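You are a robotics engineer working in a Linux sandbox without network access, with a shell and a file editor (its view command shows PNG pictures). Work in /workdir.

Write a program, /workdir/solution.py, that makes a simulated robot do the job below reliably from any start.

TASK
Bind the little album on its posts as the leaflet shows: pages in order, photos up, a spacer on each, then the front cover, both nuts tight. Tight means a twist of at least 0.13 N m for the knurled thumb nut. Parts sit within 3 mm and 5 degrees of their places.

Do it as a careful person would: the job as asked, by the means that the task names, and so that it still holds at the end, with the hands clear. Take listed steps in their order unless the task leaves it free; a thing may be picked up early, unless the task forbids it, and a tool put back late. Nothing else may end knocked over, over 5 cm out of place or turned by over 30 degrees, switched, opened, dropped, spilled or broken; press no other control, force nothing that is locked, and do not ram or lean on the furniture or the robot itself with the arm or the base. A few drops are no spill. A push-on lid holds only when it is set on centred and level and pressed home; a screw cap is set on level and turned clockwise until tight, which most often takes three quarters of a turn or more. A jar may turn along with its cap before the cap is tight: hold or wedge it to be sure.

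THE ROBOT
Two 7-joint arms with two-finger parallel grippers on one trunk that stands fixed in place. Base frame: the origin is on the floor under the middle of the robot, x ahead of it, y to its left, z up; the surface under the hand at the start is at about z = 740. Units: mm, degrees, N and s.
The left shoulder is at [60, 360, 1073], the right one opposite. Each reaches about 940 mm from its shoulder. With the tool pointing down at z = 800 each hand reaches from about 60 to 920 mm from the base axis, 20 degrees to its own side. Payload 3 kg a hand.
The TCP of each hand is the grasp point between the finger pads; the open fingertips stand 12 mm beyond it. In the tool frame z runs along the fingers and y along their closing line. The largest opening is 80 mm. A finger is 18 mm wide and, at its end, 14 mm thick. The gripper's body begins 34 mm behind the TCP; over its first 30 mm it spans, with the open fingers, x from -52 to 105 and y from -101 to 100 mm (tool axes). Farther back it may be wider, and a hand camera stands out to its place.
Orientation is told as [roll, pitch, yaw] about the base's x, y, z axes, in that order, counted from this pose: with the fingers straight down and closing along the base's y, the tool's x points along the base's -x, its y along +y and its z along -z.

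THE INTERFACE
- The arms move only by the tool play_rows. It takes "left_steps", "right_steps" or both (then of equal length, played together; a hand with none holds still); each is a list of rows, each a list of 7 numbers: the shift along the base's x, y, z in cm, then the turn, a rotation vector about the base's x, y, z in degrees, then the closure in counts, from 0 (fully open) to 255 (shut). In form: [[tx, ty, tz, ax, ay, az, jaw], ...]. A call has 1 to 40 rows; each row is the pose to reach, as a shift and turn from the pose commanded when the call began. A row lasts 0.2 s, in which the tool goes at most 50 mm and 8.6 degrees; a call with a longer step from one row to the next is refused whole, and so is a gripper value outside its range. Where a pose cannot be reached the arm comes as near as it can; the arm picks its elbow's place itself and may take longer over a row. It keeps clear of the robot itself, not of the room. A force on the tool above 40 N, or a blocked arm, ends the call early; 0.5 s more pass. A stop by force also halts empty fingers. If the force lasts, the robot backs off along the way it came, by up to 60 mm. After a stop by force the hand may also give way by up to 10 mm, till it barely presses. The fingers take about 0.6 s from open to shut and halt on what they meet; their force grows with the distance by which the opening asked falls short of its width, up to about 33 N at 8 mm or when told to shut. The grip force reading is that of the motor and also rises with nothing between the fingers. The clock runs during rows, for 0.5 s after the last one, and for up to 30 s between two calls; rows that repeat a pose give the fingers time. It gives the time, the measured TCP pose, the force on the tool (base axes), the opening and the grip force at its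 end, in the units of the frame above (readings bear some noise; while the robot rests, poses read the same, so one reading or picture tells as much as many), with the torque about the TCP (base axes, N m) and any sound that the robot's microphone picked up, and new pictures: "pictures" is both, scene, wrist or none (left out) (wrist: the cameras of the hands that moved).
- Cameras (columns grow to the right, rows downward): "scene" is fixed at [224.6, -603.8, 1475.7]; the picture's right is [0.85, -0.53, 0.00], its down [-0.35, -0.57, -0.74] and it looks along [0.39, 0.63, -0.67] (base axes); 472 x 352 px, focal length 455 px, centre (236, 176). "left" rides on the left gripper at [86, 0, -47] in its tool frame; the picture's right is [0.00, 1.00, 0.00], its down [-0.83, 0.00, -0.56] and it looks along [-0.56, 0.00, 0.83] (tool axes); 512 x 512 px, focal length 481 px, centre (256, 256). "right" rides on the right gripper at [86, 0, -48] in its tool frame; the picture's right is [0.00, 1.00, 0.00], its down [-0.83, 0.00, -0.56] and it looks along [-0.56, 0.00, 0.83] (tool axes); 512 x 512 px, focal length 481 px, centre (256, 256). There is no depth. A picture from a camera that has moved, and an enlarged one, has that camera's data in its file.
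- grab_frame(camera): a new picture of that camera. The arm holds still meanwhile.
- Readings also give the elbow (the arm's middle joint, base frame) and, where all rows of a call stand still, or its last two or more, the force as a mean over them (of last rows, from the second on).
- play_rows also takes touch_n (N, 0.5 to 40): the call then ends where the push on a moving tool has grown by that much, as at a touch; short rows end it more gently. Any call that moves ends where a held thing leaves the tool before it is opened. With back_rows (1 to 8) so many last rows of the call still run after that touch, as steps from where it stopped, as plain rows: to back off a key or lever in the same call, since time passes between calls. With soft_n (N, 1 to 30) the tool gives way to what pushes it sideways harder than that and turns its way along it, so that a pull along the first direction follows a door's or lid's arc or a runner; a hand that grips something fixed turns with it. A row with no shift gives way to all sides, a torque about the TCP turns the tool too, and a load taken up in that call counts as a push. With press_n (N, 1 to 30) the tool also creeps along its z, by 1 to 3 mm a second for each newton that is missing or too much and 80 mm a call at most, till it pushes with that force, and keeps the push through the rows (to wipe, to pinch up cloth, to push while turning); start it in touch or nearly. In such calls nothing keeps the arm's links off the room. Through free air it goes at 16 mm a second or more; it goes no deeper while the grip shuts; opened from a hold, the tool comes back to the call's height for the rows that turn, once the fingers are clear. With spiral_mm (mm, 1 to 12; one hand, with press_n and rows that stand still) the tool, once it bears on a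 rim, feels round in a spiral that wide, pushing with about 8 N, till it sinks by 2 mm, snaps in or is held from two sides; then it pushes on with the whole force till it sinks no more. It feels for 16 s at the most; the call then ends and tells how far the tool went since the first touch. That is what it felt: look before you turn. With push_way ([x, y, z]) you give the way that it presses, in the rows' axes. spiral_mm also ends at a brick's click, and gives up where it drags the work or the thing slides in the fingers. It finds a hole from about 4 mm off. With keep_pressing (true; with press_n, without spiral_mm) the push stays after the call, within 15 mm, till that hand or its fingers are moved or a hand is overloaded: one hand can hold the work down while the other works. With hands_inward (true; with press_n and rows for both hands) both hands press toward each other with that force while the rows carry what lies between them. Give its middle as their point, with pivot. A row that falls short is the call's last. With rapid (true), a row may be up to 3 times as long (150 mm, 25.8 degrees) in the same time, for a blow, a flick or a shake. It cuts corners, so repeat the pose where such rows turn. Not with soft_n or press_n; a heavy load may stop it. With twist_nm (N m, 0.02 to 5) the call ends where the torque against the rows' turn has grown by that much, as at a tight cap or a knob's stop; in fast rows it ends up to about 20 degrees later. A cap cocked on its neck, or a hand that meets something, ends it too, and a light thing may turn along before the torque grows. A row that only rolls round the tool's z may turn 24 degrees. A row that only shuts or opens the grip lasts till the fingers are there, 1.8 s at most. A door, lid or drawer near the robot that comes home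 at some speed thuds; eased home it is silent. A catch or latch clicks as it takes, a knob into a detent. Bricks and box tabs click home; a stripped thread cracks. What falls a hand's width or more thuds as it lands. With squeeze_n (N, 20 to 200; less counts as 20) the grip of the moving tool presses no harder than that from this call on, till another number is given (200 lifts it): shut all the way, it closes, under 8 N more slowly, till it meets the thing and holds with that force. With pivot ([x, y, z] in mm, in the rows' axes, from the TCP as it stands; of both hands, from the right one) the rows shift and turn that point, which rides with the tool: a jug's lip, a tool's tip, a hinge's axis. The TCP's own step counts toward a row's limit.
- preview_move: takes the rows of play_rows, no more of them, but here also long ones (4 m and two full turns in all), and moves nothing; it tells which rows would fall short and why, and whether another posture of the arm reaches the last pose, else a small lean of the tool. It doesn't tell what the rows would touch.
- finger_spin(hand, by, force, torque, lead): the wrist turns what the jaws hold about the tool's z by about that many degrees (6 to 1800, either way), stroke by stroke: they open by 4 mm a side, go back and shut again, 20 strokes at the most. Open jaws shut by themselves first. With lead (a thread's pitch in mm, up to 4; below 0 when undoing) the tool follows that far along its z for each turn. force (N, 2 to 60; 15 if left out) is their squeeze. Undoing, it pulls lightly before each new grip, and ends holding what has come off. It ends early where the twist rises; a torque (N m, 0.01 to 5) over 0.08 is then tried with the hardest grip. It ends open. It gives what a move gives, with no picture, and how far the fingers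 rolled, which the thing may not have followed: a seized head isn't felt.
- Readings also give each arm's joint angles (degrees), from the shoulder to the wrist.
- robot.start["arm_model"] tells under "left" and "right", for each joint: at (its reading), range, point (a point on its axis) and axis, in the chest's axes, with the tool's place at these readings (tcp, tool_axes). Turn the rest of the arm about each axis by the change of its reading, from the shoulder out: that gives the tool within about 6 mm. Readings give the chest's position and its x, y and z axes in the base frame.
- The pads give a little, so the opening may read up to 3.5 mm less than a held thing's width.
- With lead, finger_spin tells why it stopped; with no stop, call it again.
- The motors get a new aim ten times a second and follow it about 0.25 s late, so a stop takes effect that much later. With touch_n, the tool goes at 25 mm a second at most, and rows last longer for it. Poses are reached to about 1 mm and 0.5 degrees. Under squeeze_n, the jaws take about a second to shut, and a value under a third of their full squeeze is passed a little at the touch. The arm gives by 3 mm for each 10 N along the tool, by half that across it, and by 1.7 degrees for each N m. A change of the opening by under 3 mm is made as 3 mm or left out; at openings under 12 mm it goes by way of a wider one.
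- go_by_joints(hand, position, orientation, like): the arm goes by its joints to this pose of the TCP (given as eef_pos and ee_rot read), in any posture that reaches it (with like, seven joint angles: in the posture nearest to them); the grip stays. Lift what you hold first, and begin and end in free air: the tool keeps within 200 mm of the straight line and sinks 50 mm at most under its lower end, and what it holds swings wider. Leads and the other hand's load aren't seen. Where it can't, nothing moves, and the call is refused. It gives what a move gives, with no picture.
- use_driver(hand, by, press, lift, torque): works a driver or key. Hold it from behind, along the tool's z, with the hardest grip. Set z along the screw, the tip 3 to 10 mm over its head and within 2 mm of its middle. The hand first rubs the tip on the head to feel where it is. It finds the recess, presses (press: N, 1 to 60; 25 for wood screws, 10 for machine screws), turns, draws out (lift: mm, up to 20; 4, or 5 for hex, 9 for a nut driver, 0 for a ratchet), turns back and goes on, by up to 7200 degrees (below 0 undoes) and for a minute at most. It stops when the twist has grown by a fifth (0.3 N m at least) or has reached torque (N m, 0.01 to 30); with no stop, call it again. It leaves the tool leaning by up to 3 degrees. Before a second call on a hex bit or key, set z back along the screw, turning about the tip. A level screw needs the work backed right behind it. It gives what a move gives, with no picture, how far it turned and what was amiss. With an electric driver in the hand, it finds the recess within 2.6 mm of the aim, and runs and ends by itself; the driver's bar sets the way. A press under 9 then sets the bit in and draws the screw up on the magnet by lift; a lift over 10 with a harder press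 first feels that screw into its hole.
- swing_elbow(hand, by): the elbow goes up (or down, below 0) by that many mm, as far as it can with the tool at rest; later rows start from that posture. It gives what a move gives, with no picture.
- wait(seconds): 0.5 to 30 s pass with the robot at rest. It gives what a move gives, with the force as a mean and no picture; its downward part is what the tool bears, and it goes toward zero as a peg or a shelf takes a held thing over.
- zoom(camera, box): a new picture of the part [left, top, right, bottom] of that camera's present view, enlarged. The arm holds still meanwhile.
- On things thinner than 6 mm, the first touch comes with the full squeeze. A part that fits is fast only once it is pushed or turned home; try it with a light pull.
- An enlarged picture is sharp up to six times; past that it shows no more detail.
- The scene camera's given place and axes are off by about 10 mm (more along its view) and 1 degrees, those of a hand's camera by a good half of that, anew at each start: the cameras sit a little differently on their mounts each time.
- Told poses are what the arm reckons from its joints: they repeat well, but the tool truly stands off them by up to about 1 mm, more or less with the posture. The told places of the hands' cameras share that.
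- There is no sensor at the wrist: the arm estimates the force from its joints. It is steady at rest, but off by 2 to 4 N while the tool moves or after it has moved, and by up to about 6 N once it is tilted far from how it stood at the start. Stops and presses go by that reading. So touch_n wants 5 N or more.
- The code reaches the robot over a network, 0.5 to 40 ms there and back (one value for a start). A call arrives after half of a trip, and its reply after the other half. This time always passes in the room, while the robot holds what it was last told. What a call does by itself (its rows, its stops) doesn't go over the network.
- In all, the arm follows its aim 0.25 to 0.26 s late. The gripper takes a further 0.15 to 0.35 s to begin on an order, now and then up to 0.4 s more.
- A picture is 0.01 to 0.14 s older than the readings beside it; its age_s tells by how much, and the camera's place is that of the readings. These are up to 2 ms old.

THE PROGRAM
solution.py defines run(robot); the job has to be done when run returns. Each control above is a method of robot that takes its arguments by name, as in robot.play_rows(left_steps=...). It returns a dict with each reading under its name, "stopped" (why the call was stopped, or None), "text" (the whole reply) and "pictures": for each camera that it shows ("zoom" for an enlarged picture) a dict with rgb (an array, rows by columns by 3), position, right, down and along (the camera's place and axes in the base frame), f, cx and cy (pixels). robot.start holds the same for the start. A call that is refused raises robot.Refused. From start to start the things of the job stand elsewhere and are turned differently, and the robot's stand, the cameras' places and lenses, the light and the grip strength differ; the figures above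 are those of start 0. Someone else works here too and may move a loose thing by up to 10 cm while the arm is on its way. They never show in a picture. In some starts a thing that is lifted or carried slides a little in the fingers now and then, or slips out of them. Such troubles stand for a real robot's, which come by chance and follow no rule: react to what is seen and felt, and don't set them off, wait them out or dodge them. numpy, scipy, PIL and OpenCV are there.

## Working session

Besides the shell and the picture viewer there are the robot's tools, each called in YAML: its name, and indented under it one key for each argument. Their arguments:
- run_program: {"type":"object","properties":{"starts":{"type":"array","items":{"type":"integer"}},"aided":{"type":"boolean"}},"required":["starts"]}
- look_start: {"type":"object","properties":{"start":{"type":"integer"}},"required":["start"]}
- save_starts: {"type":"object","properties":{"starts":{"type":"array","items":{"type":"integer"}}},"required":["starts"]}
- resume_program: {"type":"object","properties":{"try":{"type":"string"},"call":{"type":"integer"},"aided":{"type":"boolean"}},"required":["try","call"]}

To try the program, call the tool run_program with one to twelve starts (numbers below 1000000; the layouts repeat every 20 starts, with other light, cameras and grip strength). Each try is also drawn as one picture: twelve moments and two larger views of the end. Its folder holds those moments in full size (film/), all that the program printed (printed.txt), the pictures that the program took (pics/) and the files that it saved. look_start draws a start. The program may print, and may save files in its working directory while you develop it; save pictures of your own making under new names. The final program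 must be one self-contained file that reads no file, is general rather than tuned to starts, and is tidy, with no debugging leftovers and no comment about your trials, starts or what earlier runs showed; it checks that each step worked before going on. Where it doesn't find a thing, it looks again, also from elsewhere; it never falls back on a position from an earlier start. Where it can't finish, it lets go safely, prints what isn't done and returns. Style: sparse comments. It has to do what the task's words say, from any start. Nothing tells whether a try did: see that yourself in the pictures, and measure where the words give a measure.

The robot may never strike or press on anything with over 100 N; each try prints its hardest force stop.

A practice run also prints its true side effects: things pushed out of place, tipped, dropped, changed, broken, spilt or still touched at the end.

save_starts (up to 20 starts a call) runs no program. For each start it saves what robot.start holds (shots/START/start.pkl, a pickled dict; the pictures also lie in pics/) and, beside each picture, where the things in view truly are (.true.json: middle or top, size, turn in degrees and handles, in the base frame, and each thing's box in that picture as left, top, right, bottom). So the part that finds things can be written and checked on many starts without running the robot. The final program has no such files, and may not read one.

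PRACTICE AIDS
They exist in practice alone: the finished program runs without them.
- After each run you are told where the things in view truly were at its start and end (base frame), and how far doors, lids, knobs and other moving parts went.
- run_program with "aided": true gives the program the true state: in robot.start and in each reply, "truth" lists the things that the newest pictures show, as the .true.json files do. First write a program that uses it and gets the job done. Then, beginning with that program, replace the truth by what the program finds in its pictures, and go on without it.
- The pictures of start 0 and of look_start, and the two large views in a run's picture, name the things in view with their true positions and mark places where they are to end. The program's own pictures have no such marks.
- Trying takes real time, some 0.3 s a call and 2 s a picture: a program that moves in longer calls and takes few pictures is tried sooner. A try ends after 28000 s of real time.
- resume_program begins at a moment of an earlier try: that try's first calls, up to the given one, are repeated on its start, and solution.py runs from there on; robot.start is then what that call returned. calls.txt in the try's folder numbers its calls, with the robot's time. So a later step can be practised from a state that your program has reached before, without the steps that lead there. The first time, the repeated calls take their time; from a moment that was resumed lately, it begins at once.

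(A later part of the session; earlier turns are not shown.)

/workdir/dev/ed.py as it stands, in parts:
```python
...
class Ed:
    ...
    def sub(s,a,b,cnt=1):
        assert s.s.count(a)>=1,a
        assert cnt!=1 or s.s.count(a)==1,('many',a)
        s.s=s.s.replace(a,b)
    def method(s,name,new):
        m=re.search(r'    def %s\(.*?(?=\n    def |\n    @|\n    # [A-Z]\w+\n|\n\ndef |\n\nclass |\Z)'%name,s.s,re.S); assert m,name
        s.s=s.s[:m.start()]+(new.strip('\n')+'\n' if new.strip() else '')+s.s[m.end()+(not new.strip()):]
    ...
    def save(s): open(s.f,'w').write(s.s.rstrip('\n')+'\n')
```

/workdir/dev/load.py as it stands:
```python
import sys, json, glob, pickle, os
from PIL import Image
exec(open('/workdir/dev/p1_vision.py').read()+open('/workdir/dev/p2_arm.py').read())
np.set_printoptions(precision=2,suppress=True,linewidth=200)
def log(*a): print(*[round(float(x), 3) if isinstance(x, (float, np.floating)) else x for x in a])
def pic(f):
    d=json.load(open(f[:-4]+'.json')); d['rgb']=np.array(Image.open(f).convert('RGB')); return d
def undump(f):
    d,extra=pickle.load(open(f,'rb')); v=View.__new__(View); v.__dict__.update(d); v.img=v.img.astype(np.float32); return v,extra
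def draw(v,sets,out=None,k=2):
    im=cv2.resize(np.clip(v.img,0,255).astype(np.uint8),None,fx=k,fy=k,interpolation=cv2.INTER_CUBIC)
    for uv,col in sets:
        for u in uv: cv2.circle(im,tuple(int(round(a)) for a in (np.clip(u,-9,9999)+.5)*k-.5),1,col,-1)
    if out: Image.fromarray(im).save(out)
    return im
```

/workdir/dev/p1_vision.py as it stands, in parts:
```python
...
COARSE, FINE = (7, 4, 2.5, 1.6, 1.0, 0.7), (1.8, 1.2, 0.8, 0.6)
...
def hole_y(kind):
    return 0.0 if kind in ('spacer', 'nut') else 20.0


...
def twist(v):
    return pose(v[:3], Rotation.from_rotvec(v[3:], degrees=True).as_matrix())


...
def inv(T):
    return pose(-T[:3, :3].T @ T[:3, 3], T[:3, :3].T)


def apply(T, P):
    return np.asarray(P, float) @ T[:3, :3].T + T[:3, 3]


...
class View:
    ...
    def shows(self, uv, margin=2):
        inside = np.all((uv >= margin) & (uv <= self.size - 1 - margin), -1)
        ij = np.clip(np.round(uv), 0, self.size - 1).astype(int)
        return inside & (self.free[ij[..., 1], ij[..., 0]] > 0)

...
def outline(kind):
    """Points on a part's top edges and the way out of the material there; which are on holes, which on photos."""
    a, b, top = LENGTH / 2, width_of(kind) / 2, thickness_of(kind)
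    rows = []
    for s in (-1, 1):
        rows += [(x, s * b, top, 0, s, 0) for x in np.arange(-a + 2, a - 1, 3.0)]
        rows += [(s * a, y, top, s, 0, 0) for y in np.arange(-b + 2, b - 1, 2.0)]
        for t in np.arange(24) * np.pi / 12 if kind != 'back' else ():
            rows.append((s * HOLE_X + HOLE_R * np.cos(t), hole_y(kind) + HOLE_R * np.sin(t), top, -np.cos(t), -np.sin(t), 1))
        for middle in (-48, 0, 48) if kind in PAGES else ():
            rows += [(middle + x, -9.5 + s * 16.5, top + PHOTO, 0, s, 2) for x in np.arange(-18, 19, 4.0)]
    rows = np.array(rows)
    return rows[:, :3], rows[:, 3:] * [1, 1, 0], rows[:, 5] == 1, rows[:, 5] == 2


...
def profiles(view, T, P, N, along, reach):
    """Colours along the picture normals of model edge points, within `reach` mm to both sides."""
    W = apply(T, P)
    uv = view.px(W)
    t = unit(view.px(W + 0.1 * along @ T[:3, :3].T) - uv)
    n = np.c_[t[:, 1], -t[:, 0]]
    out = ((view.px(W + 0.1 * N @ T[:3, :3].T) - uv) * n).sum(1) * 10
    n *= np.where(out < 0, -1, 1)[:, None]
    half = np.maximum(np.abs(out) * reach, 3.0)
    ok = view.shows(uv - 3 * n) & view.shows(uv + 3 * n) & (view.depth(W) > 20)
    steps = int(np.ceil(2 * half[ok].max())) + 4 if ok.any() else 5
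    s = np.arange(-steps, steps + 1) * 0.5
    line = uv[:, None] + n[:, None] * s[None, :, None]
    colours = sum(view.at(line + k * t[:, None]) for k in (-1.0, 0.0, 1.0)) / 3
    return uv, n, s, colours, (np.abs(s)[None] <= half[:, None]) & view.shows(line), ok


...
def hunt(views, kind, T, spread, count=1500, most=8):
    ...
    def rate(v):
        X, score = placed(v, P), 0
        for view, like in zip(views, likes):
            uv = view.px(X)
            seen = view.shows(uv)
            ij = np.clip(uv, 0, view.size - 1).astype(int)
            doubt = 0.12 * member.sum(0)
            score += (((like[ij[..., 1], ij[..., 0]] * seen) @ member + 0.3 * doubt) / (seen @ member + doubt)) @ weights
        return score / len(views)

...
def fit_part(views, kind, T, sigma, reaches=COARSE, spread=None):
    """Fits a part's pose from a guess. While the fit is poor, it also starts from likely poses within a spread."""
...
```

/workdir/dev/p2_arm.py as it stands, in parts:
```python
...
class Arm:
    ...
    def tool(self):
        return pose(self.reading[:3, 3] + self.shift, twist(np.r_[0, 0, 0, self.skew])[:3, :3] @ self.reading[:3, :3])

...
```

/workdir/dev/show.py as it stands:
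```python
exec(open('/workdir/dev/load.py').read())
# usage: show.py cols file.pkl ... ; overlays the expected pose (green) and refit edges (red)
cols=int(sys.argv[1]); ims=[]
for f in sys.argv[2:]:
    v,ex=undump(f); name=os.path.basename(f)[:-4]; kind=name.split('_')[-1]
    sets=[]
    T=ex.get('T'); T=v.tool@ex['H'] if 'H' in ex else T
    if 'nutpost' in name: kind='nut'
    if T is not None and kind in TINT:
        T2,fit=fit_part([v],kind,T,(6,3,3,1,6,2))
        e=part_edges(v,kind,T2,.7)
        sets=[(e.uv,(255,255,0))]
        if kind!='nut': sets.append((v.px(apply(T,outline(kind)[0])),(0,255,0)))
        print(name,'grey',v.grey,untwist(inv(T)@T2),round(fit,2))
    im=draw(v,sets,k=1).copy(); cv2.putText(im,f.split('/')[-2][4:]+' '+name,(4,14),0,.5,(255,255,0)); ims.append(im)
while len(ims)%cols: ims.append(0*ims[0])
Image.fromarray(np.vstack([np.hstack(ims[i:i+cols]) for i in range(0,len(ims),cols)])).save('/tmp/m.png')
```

resume_program:
  try: "017_start24"
  call: 417
  aided: true

```text
start 24: the program ran to its end; ended at 1125 s after 180 calls; force stops 0; side effects: none; picture: runs/020_start24/film.png
truly, at the start (base frame, mm): red album page middle [695.0, -380.0, 767.0], turned -90.0 degrees; spacer strip middle [755.0, 155.0, 766.0], turned 0.0 degrees; yellow album page middle [585.0, 40.0, 767.0], turned -90.0 degrees; spacer strip middle [755.0, 210.0, 766.0], turned 0.0 degrees; green album page middle [805.0, 40.0, 767.0], turned -90.0 degrees; spacer strip middle [755.0, -495.0, 766.0], turned 0.0 degrees; teal album page middle [585.0, -380.0, 767.0], turned -90.0 degrees; spacer strip middle [755.0, -550.0, 766.0], turned 0.0 degrees; pink album page middle [695.0, 40.0, 767.0], turned -90.0 degrees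; spacer strip middle [565.0, -170.0, 766.0], turned -90.0 degrees; front cover middle [805.0, -380.0, 766.0], turned -90.0 degrees; knurled thumb nut middle [630.0, -135.0, 759.0], turned -90.0 degrees; knurled thumb nut middle [630.0, -205.0, 759.0], turned -90.0 degrees; red twine middle [812.0, 312.0, 745.0]; back cover middle [735.0, -170.0, 792.0], turned -90.0 degrees; grey project board middle [695.0, -170.0, 755.0], turned -90.0 degrees
truly, at the end (base frame, mm): red album page middle [735.0, -170.0, 773.0], turned -90.0 degrees; spacer strip middle [755.0, -170.0, 796.0], turned -91.0 degrees; yellow album page middle [736.0, -170.0, 780.0], turned -90.0 degrees; spacer strip middle [754.0, -170.0, 803.0], turned -91.0 degrees; green album page middle [735.0, -169.0, 787.0], turned -90.0 degrees; spacer strip middle [755.0, -170.0, 782.0], turned 90.0 degrees; teal album page middle [735.0, -170.0, 794.0], turned -91.0 degrees; spacer strip middle [755.0, -170.0, 789.0], turned 90.0 degrees; pink album page middle [735.0, -170.0, 801.0], turned -91.0 degrees; spacer strip middle [755.0, -170.0, 775.0], turned -90.0 degrees; front cover middle [735.0, -170.0, 807.0], turned -91.0 degrees; knurled thumb nut middle [630.0, -135.0, 759.0], turned -90.0 degrees; knurled thumb nut middle [755.0, -120.0, 814.0], turned -169.0 degrees; back cover middle [735.0, -169.0, 792.0], turned -90.0 degrees; grey project board middle [695.0, -170.0, 755.0], turned -90.0 degrees; album leaflet middle [1019.0, -189.0, 873.0], turned -85.0 degrees
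[(-109.0, 19.8), (-110.0, 20.1), (-110.0, 19.1), (-111.0, 19.5), (-154.0, 41.2), (-155.0, 41.5), (-156.0, 41.1), (-157.0, 40.8), (-158.0, 40.8), (-159.0, 41.3), (-160.0, 40.7), (-161.0, 40.8), (-162.0, 41.3), (-163.0, 40.6), (-164.0, 41.3), (-165.0, 40.6), (-166.0, 40.8), (-167.0, 40.8), (-168.0, 40.9), (-169.0, 41.1)]
```

```bash
cd /workdir; for k in 21 24 26 27; do echo == $k; grep -B4 -A5 "TROUBLE" runs/017_start$k/log.txt | cut -c1-170 | head -90; done | head -150
```

```text
== 21
[92]  held [ 0.24  0.26  0.36 -1.35  0.13 -0.06] 0.68 56.8
  enter None 0.3 11.05 [-0.8 -0.4  1.3]
  down False 11.56 [-0.8 -0.4  1.3]
[93]  seat [ 0.68 -0.38  3.15  4.81  0.09 -0.17] 0.92
TROUBLE the front cover is not seen flat on the stack
  at [ 784.3  -169.39  898.6 ] 67.8 515.3 None
[94]   truth front cover [785.0, -171.0, 808.0] -90.0 5
   truth back cover [785.0, -170.0, 792.0] -90.0 0
[95][96][97]  found cover [ 784.73 -170.56  808.01] -89.97 4.88 1.69
nut right  0.97 [ 0.  0. 14.] [ 0.  0. -1.] t 529.0
[98]  loc nut [ 665.77 -122.63  754.47] -0.0 0.0 0.96
[99]  loc nut [ 666.77 -122.38  754.52] -0.0 0.0 0.66
[100]  held [-0.06  0.07  1.11 -0.01 -1.    0.  ] 1.0 17.2
TROUBLE the right arm stopped: stopped in row 9 (right hand): the held thing left the tool; the commanded pose is now the measured one
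  at [ 758.62 -120.24  834.46] 0.0 551.7 stopped in row 9 (right hand): the held thing left the tool; the commanded pose is now the measured one
[101]   truth knurled thumb nut [717.0, -92.0, 759.0] 36.0 180
   truth knurled thumb nut [680.0, -205.0, 759.0] -90.0 0
[102][103][104]
== 24
== 26
[23]  held [ 0.89  0.79  1.25  0.11 -1.41 -0.06] 0.67 17.2
[24]  held [ 0.76  0.11  0.07  0.07 -0.29 -0.  ] 0.74 17.2
  home 2 0.35
[25]  held [0. 0. 0. 0. 0. 0.] 0.12 17.2
TROUBLE the spacer is not seen well in the fingers
  at [806.64 -39.75 822.3 ] 17.2 197.6 stopped in row 5 (right hand): the force on the tool changed by as much as was asked; the commanded pose now lies on the row's line
[26]   truth spacer strip [805.0, 305.0, 766.0] 0.0 0
   truth spacer strip [805.0, 360.0, 766.0] 0.0 0
   truth spacer strip [805.0, -345.0, 766.0] 0.0 0
   truth spacer strip [805.0, -400.0, 766.0] 0.0 0
--
[46]  held [-0.61 -0.1  -0.24  0.07  0.38  0.01] 0.67 17.2
  home 2 0.38
[47]  held [-4.22  0.57  0.9  -0.    0.13 -0.04] 0.47 17.2
  enter stopped in row 4 (right hand): the force on the tool changed 3.71 14.5 [ 2.5 -1.9  0.3]
TROUBLE the spacer does not go on the posts
  at [805.24 -36.75 834.3 ] 17.2 314.9 None
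[48]   truth spacer strip [805.0, 305.0, 766.0] 0.0 0
   truth spacer strip [805.0, 360.0, 766.0] 0.0 0
   truth spacer strip [805.0, -17.0, 830.0] 89.0 1
   truth spacer strip [805.0, -400.0, 766.0] 0.0 0
--
spacer right  5.04 [-17.42   0.17   5.97] [ 0.1  -0.04 -0.99] t 368.0
[64]  loc spacer [ 805.53 -399.25  763.25] -0.25 0.57 0.97
[65]  loc spacer [ 805.07 -399.45  763.68] -0.33 0.07 0.94
[66]  held [-0.24  0.6   0.06  0.09  0.49 -0.12] 1.0 16.8
TROUBLE the right arm stopped: out of reach
  at [800.29 -67.42 836.93] 16.8 416.1 None
[67]   truth spacer strip [805.0, 305.0, 766.0] 0.0 0
   truth spacer strip [805.0, 360.0, 766.0] 0.0 0
   truth spacer strip [805.0, -20.0, 782.0] 90.0 0
   truth spacer strip [804.0, -84.0, 834.0] -76.0 1
--
teal right  1.69 [15.  0.  4.] [ 0.  0. -1.] t 461.6
[74]  loc teal [ 635.15 -230.01  763.9 ] -90.26 0.27 0.8
[75]  loc teal [ 634.93 -230.21  764.33] -90.25 0.2 0.99
[76]  held [-0.28 -0.58  0.19 -0.61  0.17 -0.19] 0.93 56.8
TROUBLE the right arm stopped: stopped in row 10 (right hand): the held thing left the tool; the commanded pose is now the measured one
  at [ 700.23 -153.75  804.31] 30.4 472.9 stopped in row 10 (right hand): the held thing left the tool; the commanded pose is now the measured one
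[77]   truth teal album page [687.0, -125.0, 763.0] -90.0 5
teal right  1.69 [15.  0.  4.] [ 0.  0. -1.] t 484.5
[78]  loc teal [ 690.83 -221.57  753.14] -86.22 2.98 0.22
TROUBLE the teal page is not where it was
  at [ 745.03 -250.54  867.52] 68.3 485.5 None
[79]   truth teal album page [687.0, -125.0, 763.0] -90.0 5
[80][81][82]  found teal [ 687.97 -123.69  760.4 ] -90.16 5.18 1.64
teal right  5.68 [15.  0. 10.] [ 0.  0. -1.] t 499.4
[83]  loc teal [ 687.67 -124.55  760.01] -90.13 4.97 0.84
--
[113]  held [-0.01  0.06  0.04 -0.4   0.03  0.06] 0.67 56.8
  enter None 0.13 10.33 [ 1.4 -0.6 -0.9]
  down False 9.9 [ 1.4 -0.6 -0.9]
[114]  seat [ 0.53  0.8   1.85  5.    0.72 -0.39] 0.9
TROUBLE the front cover is not seen flat on the stack
  at [785.11 -19.67 894.35] 67.7 664.2 None
[115]   truth front cover [786.0, -21.0, 808.0] -90.0 5
   truth back cover [785.0, -20.0, 792.0] -90.0 0
[116][117][118]  found cover [785.84 -20.55 806.2 ] -90.52 5.22 1.72
nut left  1.94 [-1.14  0.31 13.92] [ 0.13 -0.04 -0.99] t 628.0
--
nut right  1.82 [-1.14 -0.31 13.92] [ 0.13  0.04 -0.99] t 692.8
[129]  loc nut [679.39 -54.02 753.86] 0.0 0.0 0.96
[130]  loc nut [679.31 -54.24 753.9 ] -0.0 0.0 0.95
[131]  held [0. 0. 0. 0. 0. 0.] 0.2 16.2
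TROUBLE the nut is not seen well in the fingers
  at [677.93 -53.79 767.52] 16.2 1337.6 None
[132]   truth knurled thumb nut [804.0, 29.0, 814.0] 166.0 0
   truth knurled thumb nut [680.0, -53.0, 760.0] -100.0 0
nut right  1.82 [-1.14 -0.31 13.92] [ 0.13  0.04 -0.99] t 1347.7
[133]  loc nut [680.28 -52.2  753.9 ] -0.0 0.0 0.95
[134]  loc nut [680.38 -52.28 753.93] -0.0 0.0 0.96
[135]  held [0. 0. 0. 0. 0. 0.] 0.2 15.8
TROUBLE the nut is not seen well in the fingers
  at [680.07 -52.11 767.33] 15.8 1354.7 None
[136]   truth knurled thumb nut [804.0, 29.0, 814.0] 166.0 0
   truth knurled thumb nut [681.0, -52.0, 760.0] -99.0 0
nut right  1.82 [-1.14 -0.31 13.92] [ 0.13  0.04 -0.99] t 1368.7
[137]  loc nut [680.63 -50.6  753.92] -0.0 0.0 0.95
[138]  loc nut [681.02 -50.63 753.96] -0.0 0.0 0.93
[139]  held [0. 0. 0. 0. 0. 0.] 0.07 15.8
TROUBLE the nut is not seen well in the fingers
  at [679.93 -50.01 767.54] 15.8 1375.2 None
[140]   truth knurled thumb nut [804.0, 29.0, 814.0] 166.0 0
   truth knurled thumb nut [681.0, -50.0, 760.0] -98.0 0
nut right  1.82 [-1.14 -0.31 13.92] [ 0.13  0.04 -0.99] t 1389.1
[141]  loc nut [680.46 -49.04 753.95] -0.0 0.0 0.97
[142]  loc nut [680.59 -49.14 753.97] -0.0 0.0 0.98
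[143]  held [0. 0. 0. 0. 0. 0.] 0.2 15.8
TROUBLE the nut is not seen well in the fingers
  at [679.77 -48.99 767.39] 15.8 1396.0 None
== 27
```

```bash
cd /workdir; for k in 21 24 26 27; do echo == $k; grep -E "  seat|  down" runs/017_start$k/log.txt | cut -c1-70 | paste - - | awk '{print}' | cut -c1-150; done; sed -n '/spacer right/,/^yellow/p' runs/017_start26/log.txt | head -60 | cut -c1-170
```

```text
== 21
  down None 11.48 [-1.5 -0.6  0.3]	[18]  seat [-0.18 -0.18  2.32 -0.21 -0.11  0.03] 0.87
  down None 13.47 [-1.2 -0.9 -0.1]	[24]  seat [-0.31 -0.22  2.14  0.01 -0.09  0.08] 0.85
  down None 9.08 [-1.6 -1.   0.2]	[30]  seat [-0.1   0.16  2.39  0.05 -0.08 -0.2 ] 0.87
  down None 13.9 [-2.2  0.3  0.2]	[36]  seat [-0.46 -0.21  2.14 -0.12 -0.21 -0.06] 0.8
  down None 9.9 [ 0.5 -1.3  2.3]	[49]  seat [ 0.07  0.38  1.98  0.32 -0.03 -0.06] 0.84
  down None 11.61 [-0.9 -1.1  0.6]	[55]  seat [-0.05  0.13  2.31 -0.02  0.14 -0.05] 0.86
  down None 9.98 [-1.3  0.4  0.4]	[61]  seat [-0.32  0.3   1.75  0.34 -0.06 -0.29] 0.86
  down None 13.55 [-2.2 -0.9 -0.2]	[71]  seat [ 0.05  0.24  1.55  0.09  0.18 -0.06] 0.86
  down None 9.17 [ 0.2 -1.5  0.6]	[77]  seat [-0.36 -0.08  1.56  0.14  0.06 -0.03] 0.87
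  down False 13.99 [-0.1 -1.1  0.5]	[87]  seat [ 0.41 -0.12  1.89  0.1  -0.15 -0.34] 0.88
  down False 11.56 [-0.8 -0.4  1.3]	[93]  seat [ 0.68 -0.38  3.15  4.81  0.09 -0.17] 0.92
== 24
  down None 12.02 [-0.5  0.6  1.6]	[20]  seat [ 0.16 -0.03  1.14  0.17  0.19  0.06] 0.71
  down None 12.53 [-0.9  0.2  2.9]	[26]  seat [ 0.36 -0.18  1.23  0.05  0.01 -0.06] 0.83
  down None 11.05 [1.1 0.6 1.8]	[32]  seat [-0.45  0.62  1.12  0.   -0.04  0.11] 0.83
  down None 12.81 [-0.6 -0.5 -0.2]	[38]  seat [-0.31  0.17  2.3  -0.02  0.32  0.19] 0.83
  down None 7.19 [-0.3  2.3  1.2]	[44]  seat [ 0.17  0.05  0.5   0.21 -0.12  0.73] 0.76
  down None 11.87 [0.8 0.8 0.3]	[50]  seat [ 0.07 -0.01  1.03  0.07  0.24  0.12] 0.83
  down None 9.96 [1.3 1.7 2.1]	[56]  seat [ 0.35 -0.04  0.59  0.41  0.03  0.13] 0.85
  down None 14.7 [-1.1 -2.3  1.6]	[62]  seat [ 0.24 -0.22  1.07  0.05 -0.36 -0.08] 0.94
  down None 9.84 [0.1 0.5 0.4]	[68]  seat [ 0.1   0.37  0.44  0.4  -0.   -0.01] 0.94
  down False 14.07 [-1.1 -1.   0.3]	[78]  seat [-0.05 -0.2   0.17  0.12  0.08  0.13] 0.89
  down False 9.39 [-0.2  1.   1.4]	[88]  seat [ 0.32  0.57 -0.37  0.64  0.14 -0.05] 0.88
== 26
  down None 11.02 [-0.2 -1.   0.1]	[20]  seat [-1.09 -0.    0.57 -0.3   0.12  0.01] 0.79
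  down None 15.74 [ 4.2 -1.  -1.2]	[32]  seat [-0.08  0.17  0.65  0.06 -0.46  0.19] 0.86
  down None 10.28 [ 1.  -0.2  0.4]	[38]  seat [-0.56 -0.19  0.49  0.14  0.3   0.17] 0.82
  down None 13.63 [ 1.8 -0.7  0.6]	[57]  seat [-0.22  0.04  0.92 -0.08 -0.41 -0.2 ] 0.86
  down None 11.88 [-1.1 -0.7  0. ]	[63]  seat [ 0.09 -0.1   0.11  0.29 -0.11  0.1 ] 0.82
  down None 13.09 [ 1.9 -0.3 -1.6]	[73]  seat [ 0.17 -0.41  0.36  0.01  0.39  0.08] 0.88
  down None 3.8 [ 0.9 -2.  -1.9]	[88]  seat [-0.56 -0.   -0.08  0.08  0.19 -0.01] 0.79
  down None 14.93 [-0.5 -0.1  0. ]	[94]  seat [ 0.18 -0.71 -0.09  0.21 -0.24 -0.46] 0.9
  down None 11.26 [-1.2  0.3  0. ]	[100]  seat [ 0.31 -0.22 -0.63  0.44 -0.13 -0.24] 0.7
  down False 14.9 [ 0.1 -0.1 -0.7]	[106]  seat [ 0.1   0.09 -0.4   0.01 -0.23 -0.1 ] 0.89
  down False 9.9 [ 1.4 -0.6 -0.9]	[114]  seat [ 0.53  0.8   1.85  5.    0.72 -0.39] 0.9
== 27
  down None 12.19 [-1.1 -0.1 -0.2]	[20]  seat [ 0.03 -0.2   0.66 -0.09  0.09 -0.18] 0.9
  down None 12.76 [-0.8 -0.8 -1. ]	[26]  seat [0.15 0.61 0.84 0.17 0.01 0.  ] 0.9
  down None 9.94 [-0.2 -1.4  0.3]	[32]  seat [-0.33 -0.31  0.9   0.09  0.12 -0.19] 0.87
  down None 12.38 [-0.6 -0.5  0.5]	[38]  seat [ 0.52 -0.05  0.4  -0.06 -0.22  0.21] 0.85
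  down None 10.66 [ 0.   0.5 -0.6]	[51]  seat [-0.44  0.26  0.42  0.23  0.13  0.3 ] 0.81
  down None 12.92 [-0.7 -0.5  0. ]	[57]  seat [ 0.39 -0.21  0.48 -0.02 -0.26 -0.01] 0.81
  down None 9.3 [-0.1 -0.1 -1.2]	[63]  seat [-0.21  0.57  0.06  0.34  0.11  0.01] 0.81
  down None 14.08 [-0.5 -0.4  0.6]	[73]  seat [ 0.17 -0.11  0.21 -0.01  0.17 -0.22] 0.9
  down None 9.68 [-3.2 -0.9 -1.6]	[79]  seat [-1.49 -0.48 -0.43  0.54 -0.16 -0.21] 0.85
  down False 12.06 [-0.6 -0.4 -0.2]	[89]  seat [-0.51  0.25 -0.04  0.13  0.32  0.19] 0.88
  down False 7.86 [0.6 0.3 0. ]	[95]  seat [-0.19 -0.3  -0.45  0.68  0.24  0.1 ] 0.89
spacer right  4.04 [-17.62   0.     3.9 ] [ 0.31  0.   -0.95] t 174.5
[21]  loc spacer [614.9  -20.73 765.13] 89.76 0.17 0.99
[22]  loc spacer [614.86 -19.59 763.97] 89.73 0.47 0.93
[23]  held [ 0.89  0.79  1.25  0.11 -1.41 -0.06] 0.67 17.2
[24]  held [ 0.76  0.11  0.07  0.07 -0.29 -0.  ] 0.74 17.2
  home 2 0.35
[25]  held [0. 0. 0. 0. 0. 0.] 0.12 17.2
TROUBLE the spacer is not seen well in the fingers
  at [806.64 -39.75 822.3 ] 17.2 197.6 stopped in row 5 (right hand): the force on the tool changed by as much as was asked; the commanded pose now lies on the row's line
[26]   truth spacer strip [805.0, 305.0, 766.0] 0.0 0
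   truth spacer strip [805.0, 360.0, 766.0] 0.0 0
   truth spacer strip [805.0, -345.0, 766.0] 0.0 0
   truth spacer strip [805.0, -400.0, 766.0] 0.0 0
   truth spacer strip [805.0, -23.0, 820.0] -90.0 1
spacer right  5.04 [-18.24   0.     5.8 ] [ 0.31  0.   -0.95] t 211.6
[27]  loc spacer [614.35 -22.56 764.66] 89.49 0.17 0.98
[28]  loc spacer [614.84 -21.99 764.09] 89.48 0.39 0.94
[29]  held [-0.15  1.17  0.26 -0.01 -0.04 -0.17] 0.83 17.2
[30]  held [-0.09  0.05  0.16  0.11 -0.08  0.  ] 0.65 17.2
  home 3 0.36
[31]  held [ 0.22  0.    0.17 -0.06 -0.21 -0.  ] 0.7 17.2
  enter None 0.32 15.27 [ 2.6 -0.5  0.2]
  down None 15.74 [ 4.2 -1.  -1.2]
[32]  seat [-0.08  0.17  0.65  0.06 -0.46  0.19] 0.86
yellow right  2.51 [15.  0.  4.] [ 0.  0. -1.] t 242.1
spacer right  5.21 [-18.24   0.     5.8 ] [ 0.31  0.   -0.95] t 271.9
[39]  loc spacer [ 805.43 -344.54  763.11] -0.28 0.44 0.99
[40]  loc spacer [ 805.26 -344.69  763.45] -0.26 0.36 0.97
[41]  held [-3.3   0.5  -0.13  0.03  1.56 -0.04] 0.73 17.2
[42]  held [ 0.1   0.67  0.35  0.2  -0.31 -0.05] 0.58 17.2
  home 1 0.16
[43]  held [-0.89  0.06 -0.25  0.17  0.47  0.  ] 0.67 17.2
  enter stopped in row 5 (right hand): the force on the tool changed 1.05 14.51 [ 2.7 -0.4  0.7]
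[44]  held [ 0.22  0.13 -0.09  0.12  0.02 -0.  ] 0.7 17.2
  home 2 0.44
[45]  held [-0.08 -0.06  0.05  0.12 -0.02  0.01] 0.7 17.2
  enter stopped in row 5 (right hand): the force on the tool changed 0.09 14.48 [ 3.2 -0.5  0.5]
[46]  held [-0.61 -0.1  -0.24  0.07  0.38  0.01] 0.67 17.2
  home 2 0.38
[47]  held [-4.22  0.57  0.9  -0.    0.13 -0.04] 0.47 17.2
  enter stopped in row 4 (right hand): the force on the tool changed 3.71 14.5 [ 2.5 -1.9  0.3]
TROUBLE the spacer does not go on the posts
  at [805.24 -36.75 834.3 ] 17.2 314.9 None
[48]   truth spacer strip [805.0, 305.0, 766.0] 0.0 0
   truth spacer strip [805.0, 360.0, 766.0] 0.0 0
   truth spacer strip [805.0, -17.0, 830.0] 89.0 1
   truth spacer strip [805.0, -400.0, 766.0] 0.0 0
   truth spacer strip [805.0, -21.0, 775.0] -90.0 0
[49][50]album right [785.22 -20.3  765.74] -90.21 0.96 7.5
spacer right  5.03 [-18.24   0.     5.8 ] [ 0.31  0.   -0.95] t 332.1
[51]  loc spacer [615.61 -12.98 764.18] 89.6 0.23 0.98
spacer right  5.03 [-18.24   0.     5.8 ] [ 0.31  0.   -0.95] t 336.8
[52]  loc spacer [615.53 -13.05 764.23] 89.62 0.24 0.98
[53]  loc spacer [615.4  -12.57 764.06] 89.62 0.44 0.97
[54]  held [-0.03  0.72  0.78 -0.03 -0.63 -0.08] 0.83 17.2
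[55]  held [-0.16 -0.05 -0.43  0.04  0.4  -0.06] 0.73 17.2
  home 1 0.43
[56]  held [ 0.08  0.11  0.15 -0.02 -0.15  0.02] 0.58 17.2
  enter None 0.24 14.11 [ 2.2 -0.4 -0.6]
  down None 13.63 [ 1.8 -0.7  0.6]
```

```bash
cd /workdir; grep calib runs/017_start26/log.txt; python3 dev/show.py 4 runs/017_start26/v0{23,24,25,30,41,42,46,47}*
```

```text
calib right [ 2.98 -7.04 -1.1   0.32 -0.25  0.1 ] [0.43 0.54 0.31] 0.18 11 754.66
calib left [-0.6   4.94 -1.79 -0.5  -0.35 -0.78] [0.46 0.58 0.31] 0.12 10 753.83
v023_held_spacer grey [ 0.01 -0.01] [ 1.21  0.68  1.35  0.19 -1.59 -0.2 ] 0.67
v024_held_spacer grey [ 0.01 -0.  ] [ 0.52  0.25 -0.06  0.22 -0.11  0.1 ] 0.7
v025_held_spacer grey [ 0.02 -0.01] [0. 0. 0. 0. 0. 0.] 0.12
v030_held_spacer grey [ 0.01 -0.  ] [-0.15  0.1   0.28  0.09 -0.16  0.06] 0.66
v041_held_spacer grey [0.01 0.02] [-4.2   0.21 -0.36  0.11  2.02 -0.21] 0.73
v042_held_spacer grey [ 0.01 -0.  ] [ 1.27  0.64  0.62  0.4  -0.86 -0.16] 0.63
v046_held_spacer grey [ 0.01 -0.  ] [-1.01  0.04 -0.4   0.03  0.61  0.2 ] 0.67
v047_held_spacer grey [ 0.02 -0.01] [-4.93  0.72  0.74  0.13  0.42 -0.12] 0.53
```

View /tmp/m.png

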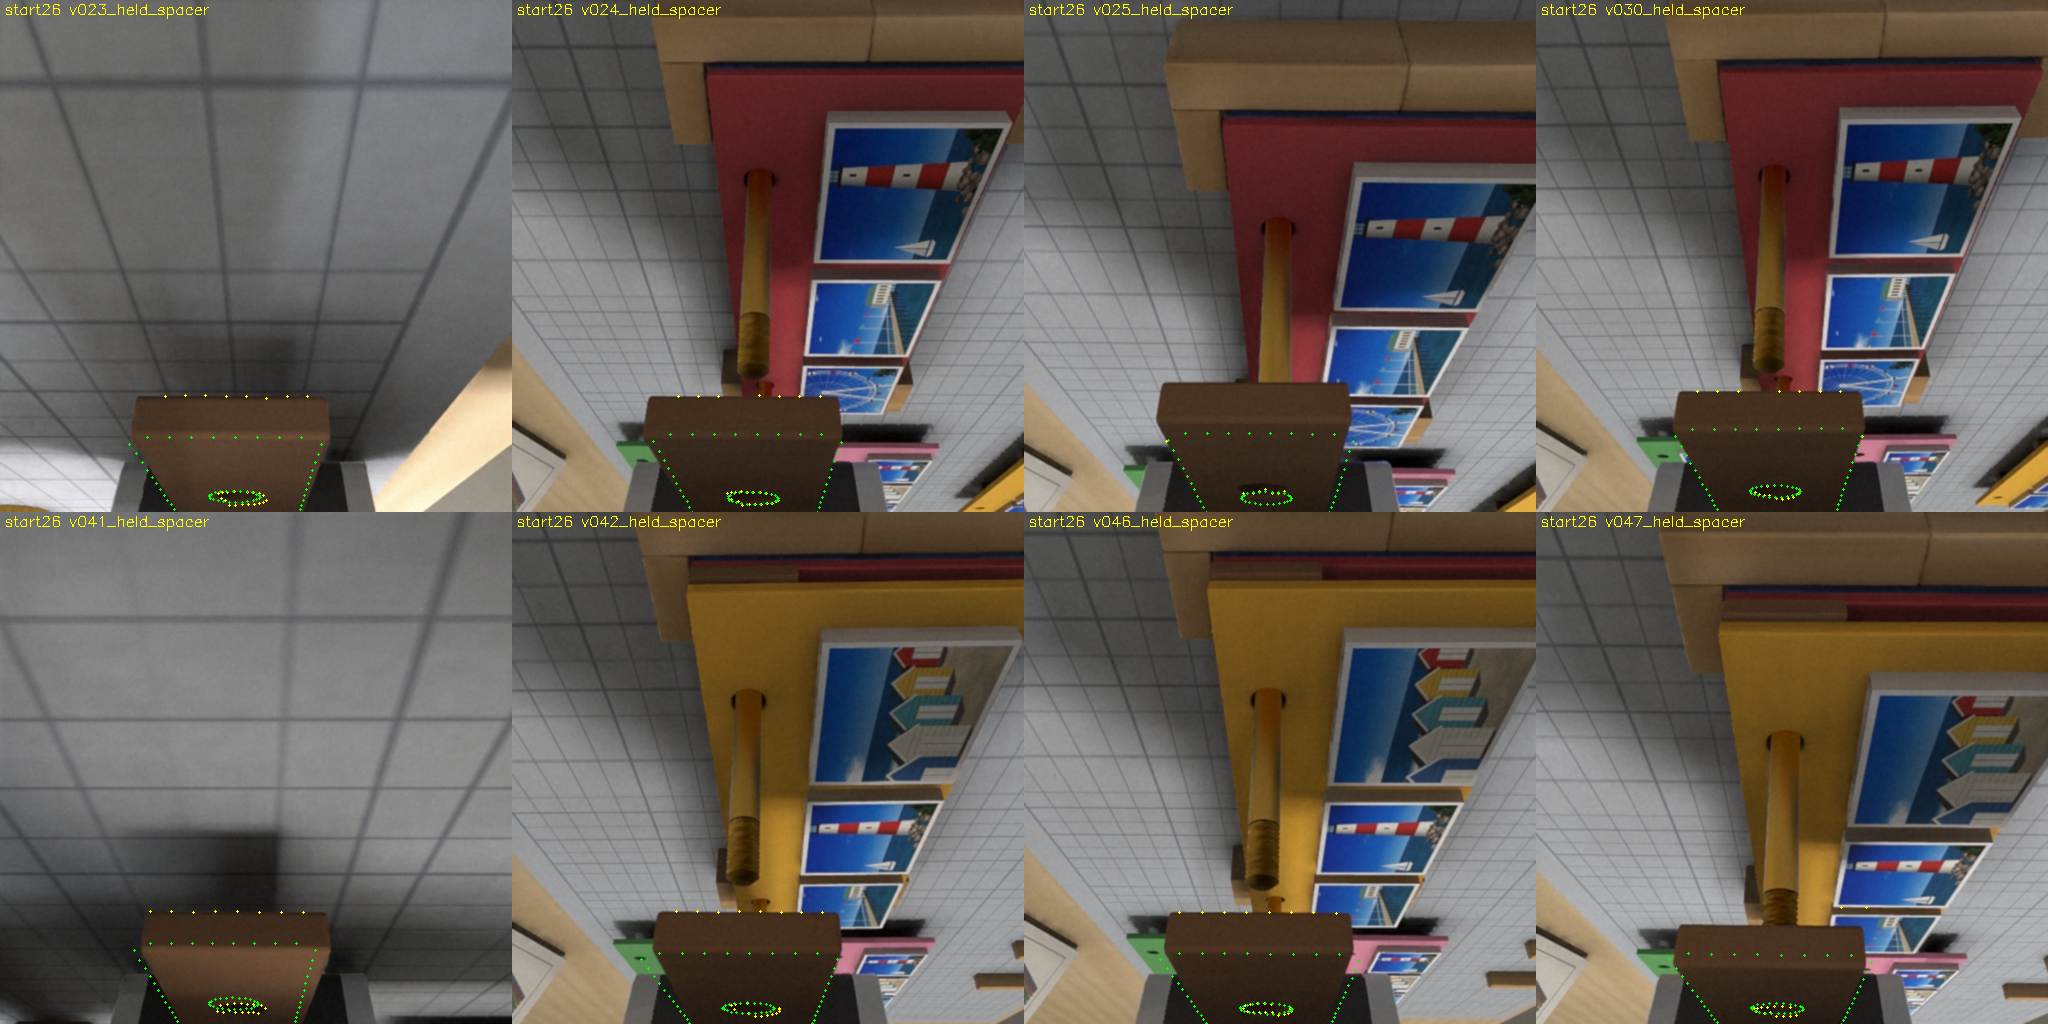

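```bash
cd /workdir; cat > dev/held_test.py <<'E'
exec(open('/workdir/dev/load.py').read())
rows=[]
for d in sys.argv[1:]:
    prev=None
    for f in sorted(glob.glob(d+'/v*_held_*.pkl')):
        v,ex=undump(f); kind=f[:-4].split('_')[-1]; n=int(os.path.basename(f)[1:4])
        if kind=='nut': continue
        H=ex['H']; T0=v.tool@H
        roll = np.degrees(np.arcsin(abs(H[2, 1])))
        out=[]
        for dv in ([0]*6,[1.5,0,-.7,0,-1,0],[-1.5,0,.7,0,1,0]):
            T,fit=fit_part([v], kind, T0@twist(np.array(dv,float)), (6, 1, 3, 0.7 + 0.2 * roll, 4, 0.3), FINE, (35, 0.5, 9, 1 + roll, 25, 0.5))
            out.append((apply(inv(T0)@T,[(x,hole_y(kind),0) for x in(-50,50)])[:,:2],fit))
        sp=max(np.abs(o[0]-out[0][0]).max() for o in out)
        rows.append((kind=='spacer',sp,out[0][1]))
        if sp>.6 or out[0][1]<.55: print(d[-7:],n,kind,round(sp,2),[round(o[1],2) for o in out],(out[0][0]-[(x,hole_y(kind)) for x in(-50,50)]).ravel())
r=np.array(rows)
for s in(0,1):
    q=r[r[:,0]==s]; print('spacer' if s else 'page',len(q),'spread',np.percentile(q[:,1],[50,90,100]),'fit',np.percentile(q[:,2],[0,10,50]))
E
echo OLD; python3 dev/held_test.py runs/017_start2[1467]
python3 - <<'E'
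import sys; sys.path.insert(0,'dev'); from ed import Ed
e=Ed('p1_vision.py')
e.method('shows','''    def shows(self, uv, P=None):
        """Which pixels are in the picture, and either clear of the fingers or those of points P before them."""
        inside = np.all((uv >= 2) & (uv <= self.size - 3), -1)
        ij = np.clip(np.round(uv), 0, self.size - 1).astype(int)
        before = False if P is None else (P - self.tool[:3, 3]) @ self.tool[:3, 0] > 13
        return inside & ((self.free[ij[..., 1], ij[..., 0]] > 0) | before)
''')
e.sub("view.shows(uv - 3 * n) & view.shows(uv + 3 * n)","view.shows(uv - 3 * n, W) & view.shows(uv + 3 * n, W)")
e.sub("& view.shows(line), ok","& view.shows(line, W[:, None]), ok")
e.sub("seen = view.shows(uv)\n            ij","seen = view.shows(uv, X)\n            ij")
e.sub("for x in np.arange(-a + 2, a - 1, 3.0)]","for x in np.arange(-a + 1, a - 0.9, 2.0)]")
e.save()
E
cat dev/ed.py; echo NEW; python3 dev/held_test.py runs/017_start2[1467]
```

```text
OLD
start24 41 green 0.64 [np.float64(0.98), np.float64(0.98), np.float64(0.97)] [-0.59 -0.46 -0.59 -0.23]
start24 42 green 1.01 [np.float64(1.0), np.float64(0.78), np.float64(0.72)] [0.37 0.04 0.37 0.23]
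start24 43 green 31.63 [np.float64(0.86), np.float64(0.86), np.float64(0.52)] [0.52 0.   0.52 0.17]
start24 60 spacer 2.87 [np.float64(0.99), np.float64(0.75), np.float64(0.99)] [ 0.66 -0.02  0.65  0.04]
start24 61 spacer 4.34 [np.float64(0.81), np.float64(0.75), np.float64(0.69)] [ 0.06 -0.02  0.06 -0.03]
start24 87 cover 0.62 [np.float64(0.73), np.float64(0.68), np.float64(0.73)] [ 0.15 -0.32  0.14  0.08]
start26 23 spacer 17.23 [np.float64(0.67), np.float64(0.38), np.float64(0.33)] [0.9  0.84 0.87 0.73]
start26 24 spacer 23.64 [np.float64(0.74), np.float64(0.24), np.float64(0.39)] [0.75 0.11 0.75 0.11]
start26 25 spacer 2.02 [np.float64(0.12), np.float64(0.84), np.float64(0.0)] [ 0.  0. -0. -0.]
start26 29 spacer 1.5 [np.float64(0.83), np.float64(0.17), np.float64(0.13)] [-0.16  1.32 -0.16  1.03]
start26 30 spacer 7.08 [np.float64(0.65), np.float64(0.25), np.float64(0.1)] [-0.24  0.03 -0.24  0.05]
start26 31 spacer 20.8 [np.float64(0.7), np.float64(0.43), np.float64(0.4)] [0.23 0.01 0.23 0.  ]
start26 41 spacer 3.86 [np.float64(0.73), np.float64(0.37), np.float64(0.13)] [-3.3   0.52 -3.34  0.45]
start26 42 spacer 21.28 [np.float64(0.58), np.float64(0.41), np.float64(0.31)] [0.11 0.71 0.11 0.62]
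start26 43 spacer 4.59 [np.float64(0.67), np.float64(0.31), np.float64(0.03)] [-0.86  0.06 -0.86  0.06]
start26 44 spacer 19.75 [np.float64(0.7), np.float64(0.29), np.float64(0.4)] [0.22 0.13 0.22 0.12]
start26 45 spacer 1.6 [np.float64(0.7), np.float64(0.12), np.float64(0.03)] [-0.09 -0.07 -0.09 -0.05]
start26 46 spacer 10.54 [np.float64(0.67), np.float64(0.12), np.float64(0.27)] [-0.63 -0.11 -0.64 -0.09]
start26 47 spacer 6.17 [np.float64(0.47), np.float64(0.32), np.float64(0.13)] [-4.22  0.61 -4.22  0.54]
start26 54 spacer 19.27 [np.float64(0.8), np.float64(0.16), np.float64(0.22)] [-0.03  0.8  -0.04  0.66]
start26 55 spacer 15.96 [np.float64(0.73), np.float64(0.13), np.float64(0.13)] [-0.16 -0.   -0.17 -0.1 ]
start26 56 spacer 1.63 [np.float64(0.61), np.float64(0.06), np.float64(0.07)] [0.12 0.04 0.12 0.  ]
start26 91 spacer 26.7 [np.float64(0.93), np.float64(0.66), np.float64(0.7)] [0.26 0.25 0.25 0.21]
start26 92 spacer 30.88 [np.float64(0.93), np.float64(0.26), np.float64(0.29)] [-1.14 -0.1  -1.14 -0.08]
start26 93 spacer 33.21 [np.float64(0.63), np.float64(0.3), np.float64(0.67)] [-0.97 -0.02 -0.97 -0.01]
start26 99 pink 0.75 [np.float64(0.76), np.float64(0.79), np.float64(0.79)] [-0.38 -0.12 -0.39 -0.13]
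start26 109 cover 1.01 [np.float64(0.52), np.float64(0.63), np.float64(0.48)] [0.17 0.54 0.12 0.81]
start26 110 cover 1.04 [np.float64(0.67), np.float64(0.67), np.float64(0.64)] [ 0.01 -0.11  0.    0.04]
start26 111 cover 0.68 [np.float64(0.68), np.float64(0.69), np.float64(0.67)] [ 0.93 -0.82  0.85 -0.7 ]
start27 76 pink 36.45 [np.float64(0.97), np.float64(0.48), np.float64(0.41)] [1.05 0.5  1.04 0.34]
start27 77 pink 4.45 [np.float64(0.92), np.float64(0.5), np.float64(0.68)] [1.45 0.15 1.4  0.1 ]
start27 78 pink 30.47 [np.float64(0.72), np.float64(0.26), np.float64(0.25)] [ 0.22  0.02  0.22 -0.02]
page 81 spread [ 0.01  0.68 36.45] fit [0.52 0.72 0.87]
spacer 81 spread [ 0.02 17.23 33.21] fit [0.12 0.67 0.92]
import re
class Ed:
    def __init__(s,f): s.f='/workdir/dev/'+f; s.s=open(s.f).read()
    def sub(s,a,b,cnt=1):
        assert s.s.count(a)>=1,a
        assert cnt!=1 or s.s.count(a)==1,('many',a)
        s.s=s.s.replace(a,b)
    def method(s,name,new):
        m=re.search(r'    def %s\(.*?(?=\n    def |\n    @|\n    # [A-Z]\w+\n|\n\ndef |\n\nclass |\Z)'%name,s.s,re.S); assert m,name
        s.s=s.s[:m.start()]+(new.strip('\n')+'\n' if new.strip() else '')+s.s[m.end()+(not new.strip()):]
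    def func(s,name,new):
        m=re.search(r'^def %s\(.*?(?=\n\n\n|\Z)'%name,s.s,re.S|re.M); assert m,name
        s.s=s.s[:m.start()]+new.strip('\n')+s.s[m.end():]
    def save(s): open(s.f,'w').write(s.s.rstrip('\n')+'\n')
NEW
start21 35 spacer 0.69 [np.float64(0.69), np.float64(0.58), np.float64(0.69)] [-0.7   0.04 -0.71  0.41]
start24 41 green 0.77 [np.float64(0.97), np.float64(0.97), np.float64(0.94)] [-0.55 -0.48 -0.56 -0.2 ]
start24 42 green 0.62 [np.float64(1.0), np.float64(1.0), np.float64(0.99)] [0.41 0.04 0.41 0.28]
start24 43 green 34.2 [np.float64(0.85), np.float64(0.87), np.float64(0.28)] [ 0.1  -0.04  0.1   0.17]
start24 60 spacer 3.0 [np.float64(0.99), np.float64(0.75), np.float64(0.99)] [ 0.82 -0.04  0.81  0.05]
start24 61 spacer 4.16 [np.float64(0.75), np.float64(0.75), np.float64(0.69)] [-0.01 -0.03 -0.01 -0.02]
start26 30 spacer 0.7 [np.float64(0.7), np.float64(0.67), np.float64(0.56)] [0.06 0.05 0.06 0.04]
start26 42 spacer 7.59 [np.float64(0.64), np.float64(0.62), np.float64(0.44)] [2.84 0.52 2.81 0.31]
start26 44 spacer 5.75 [np.float64(0.67), np.float64(0.44), np.float64(0.48)] [ 3.65 -0.3   3.61 -0.45]
start26 45 spacer 0.62 [np.float64(0.79), np.float64(0.84), np.float64(0.76)] [ 3.35 -0.44  3.32 -0.52]
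start26 46 spacer 6.45 [np.float64(0.65), np.float64(0.47), np.float64(0.44)] [ 3.52 -0.37  3.48 -0.48]
start26 91 spacer 26.79 [np.float64(0.97), np.float64(0.31), np.float64(0.25)] [-0.36  0.3  -0.36  0.19]
start26 92 spacer 6.66 [np.float64(1.0), np.float64(0.33), np.float64(0.27)] [-0.2   0.05 -0.2  -0.09]
start26 97 pink 0.67 [np.float64(0.91), np.float64(0.7), np.float64(0.92)] [-0.11 -0.48 -0.11 -0.31]
start26 109 cover 1.4 [np.float64(0.37), np.float64(0.54), np.float64(0.38)] [-0.03  0.59 -0.04  0.88]
start26 110 cover 1.4 [np.float64(0.66), np.float64(0.63), np.float64(0.65)] [-0.04  0.35 -0.06  0.06]
start26 113 cover 1.3 [np.float64(0.66), np.float64(0.66), np.float64(0.66)] [-0.1   0.47 -0.11  0.11]
start27 76 pink 1.42 [np.float64(0.97), np.float64(0.95), np.float64(0.72)] [-0.01  0.44 -0.01  0.25]
start27 78 pink 4.34 [np.float64(0.81), np.float64(0.21), np.float64(0.79)] [-2.71 -0.23 -2.73 -0.28]
page 81 spread [ 0.01  0.62 34.2 ] fit [0.37 0.75 0.87]
spacer 81 spread [ 0.02  0.69 26.79] fit [0.63 0.75 0.93]
```

```bash
cd /workdir; python3 dev/show.py 4 runs/017_start26/v{091,092,109,110}* runs/017_start27/v0{76,78}* runs/017_start24/v0{43,61}*
```

```text
v091_held_spacer grey [-0.03  0.01] [-0.34  0.07  0.34  0.13 -0.37 -0.22] 0.97
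v092_held_spacer grey [-0.04  0.03] [-0.22 -0.53  0.09 -0.01 -0.02 -0.52] 0.97
v109_held_cover grey [-0.01  0.03] [ 0.16  0.38 -1.18 -0.96 -1.52  0.69] 0.51
v110_held_cover grey [0.   0.01] [-0.09  0.3   1.27 -0.59  1.35 -0.27] 0.64
v076_held_pink grey [ 0.01 -0.01] [-0.02 -0.21  0.39  0.32 -0.24 -0.66] 0.98
v078_held_pink grey [-0.01  0.05] [-2.75 -0.82 -0.48  0.18  1.   -0.57] 0.78
v043_held_green grey [0.02 0.07] [ 0.64  0.41 -0.07  0.03 -0.12  0.45] 0.87
v061_held_spacer grey [0.01 0.06] [-0.02 -0.02  0.06 -0.01  0.23 -0.  ] 0.86
```

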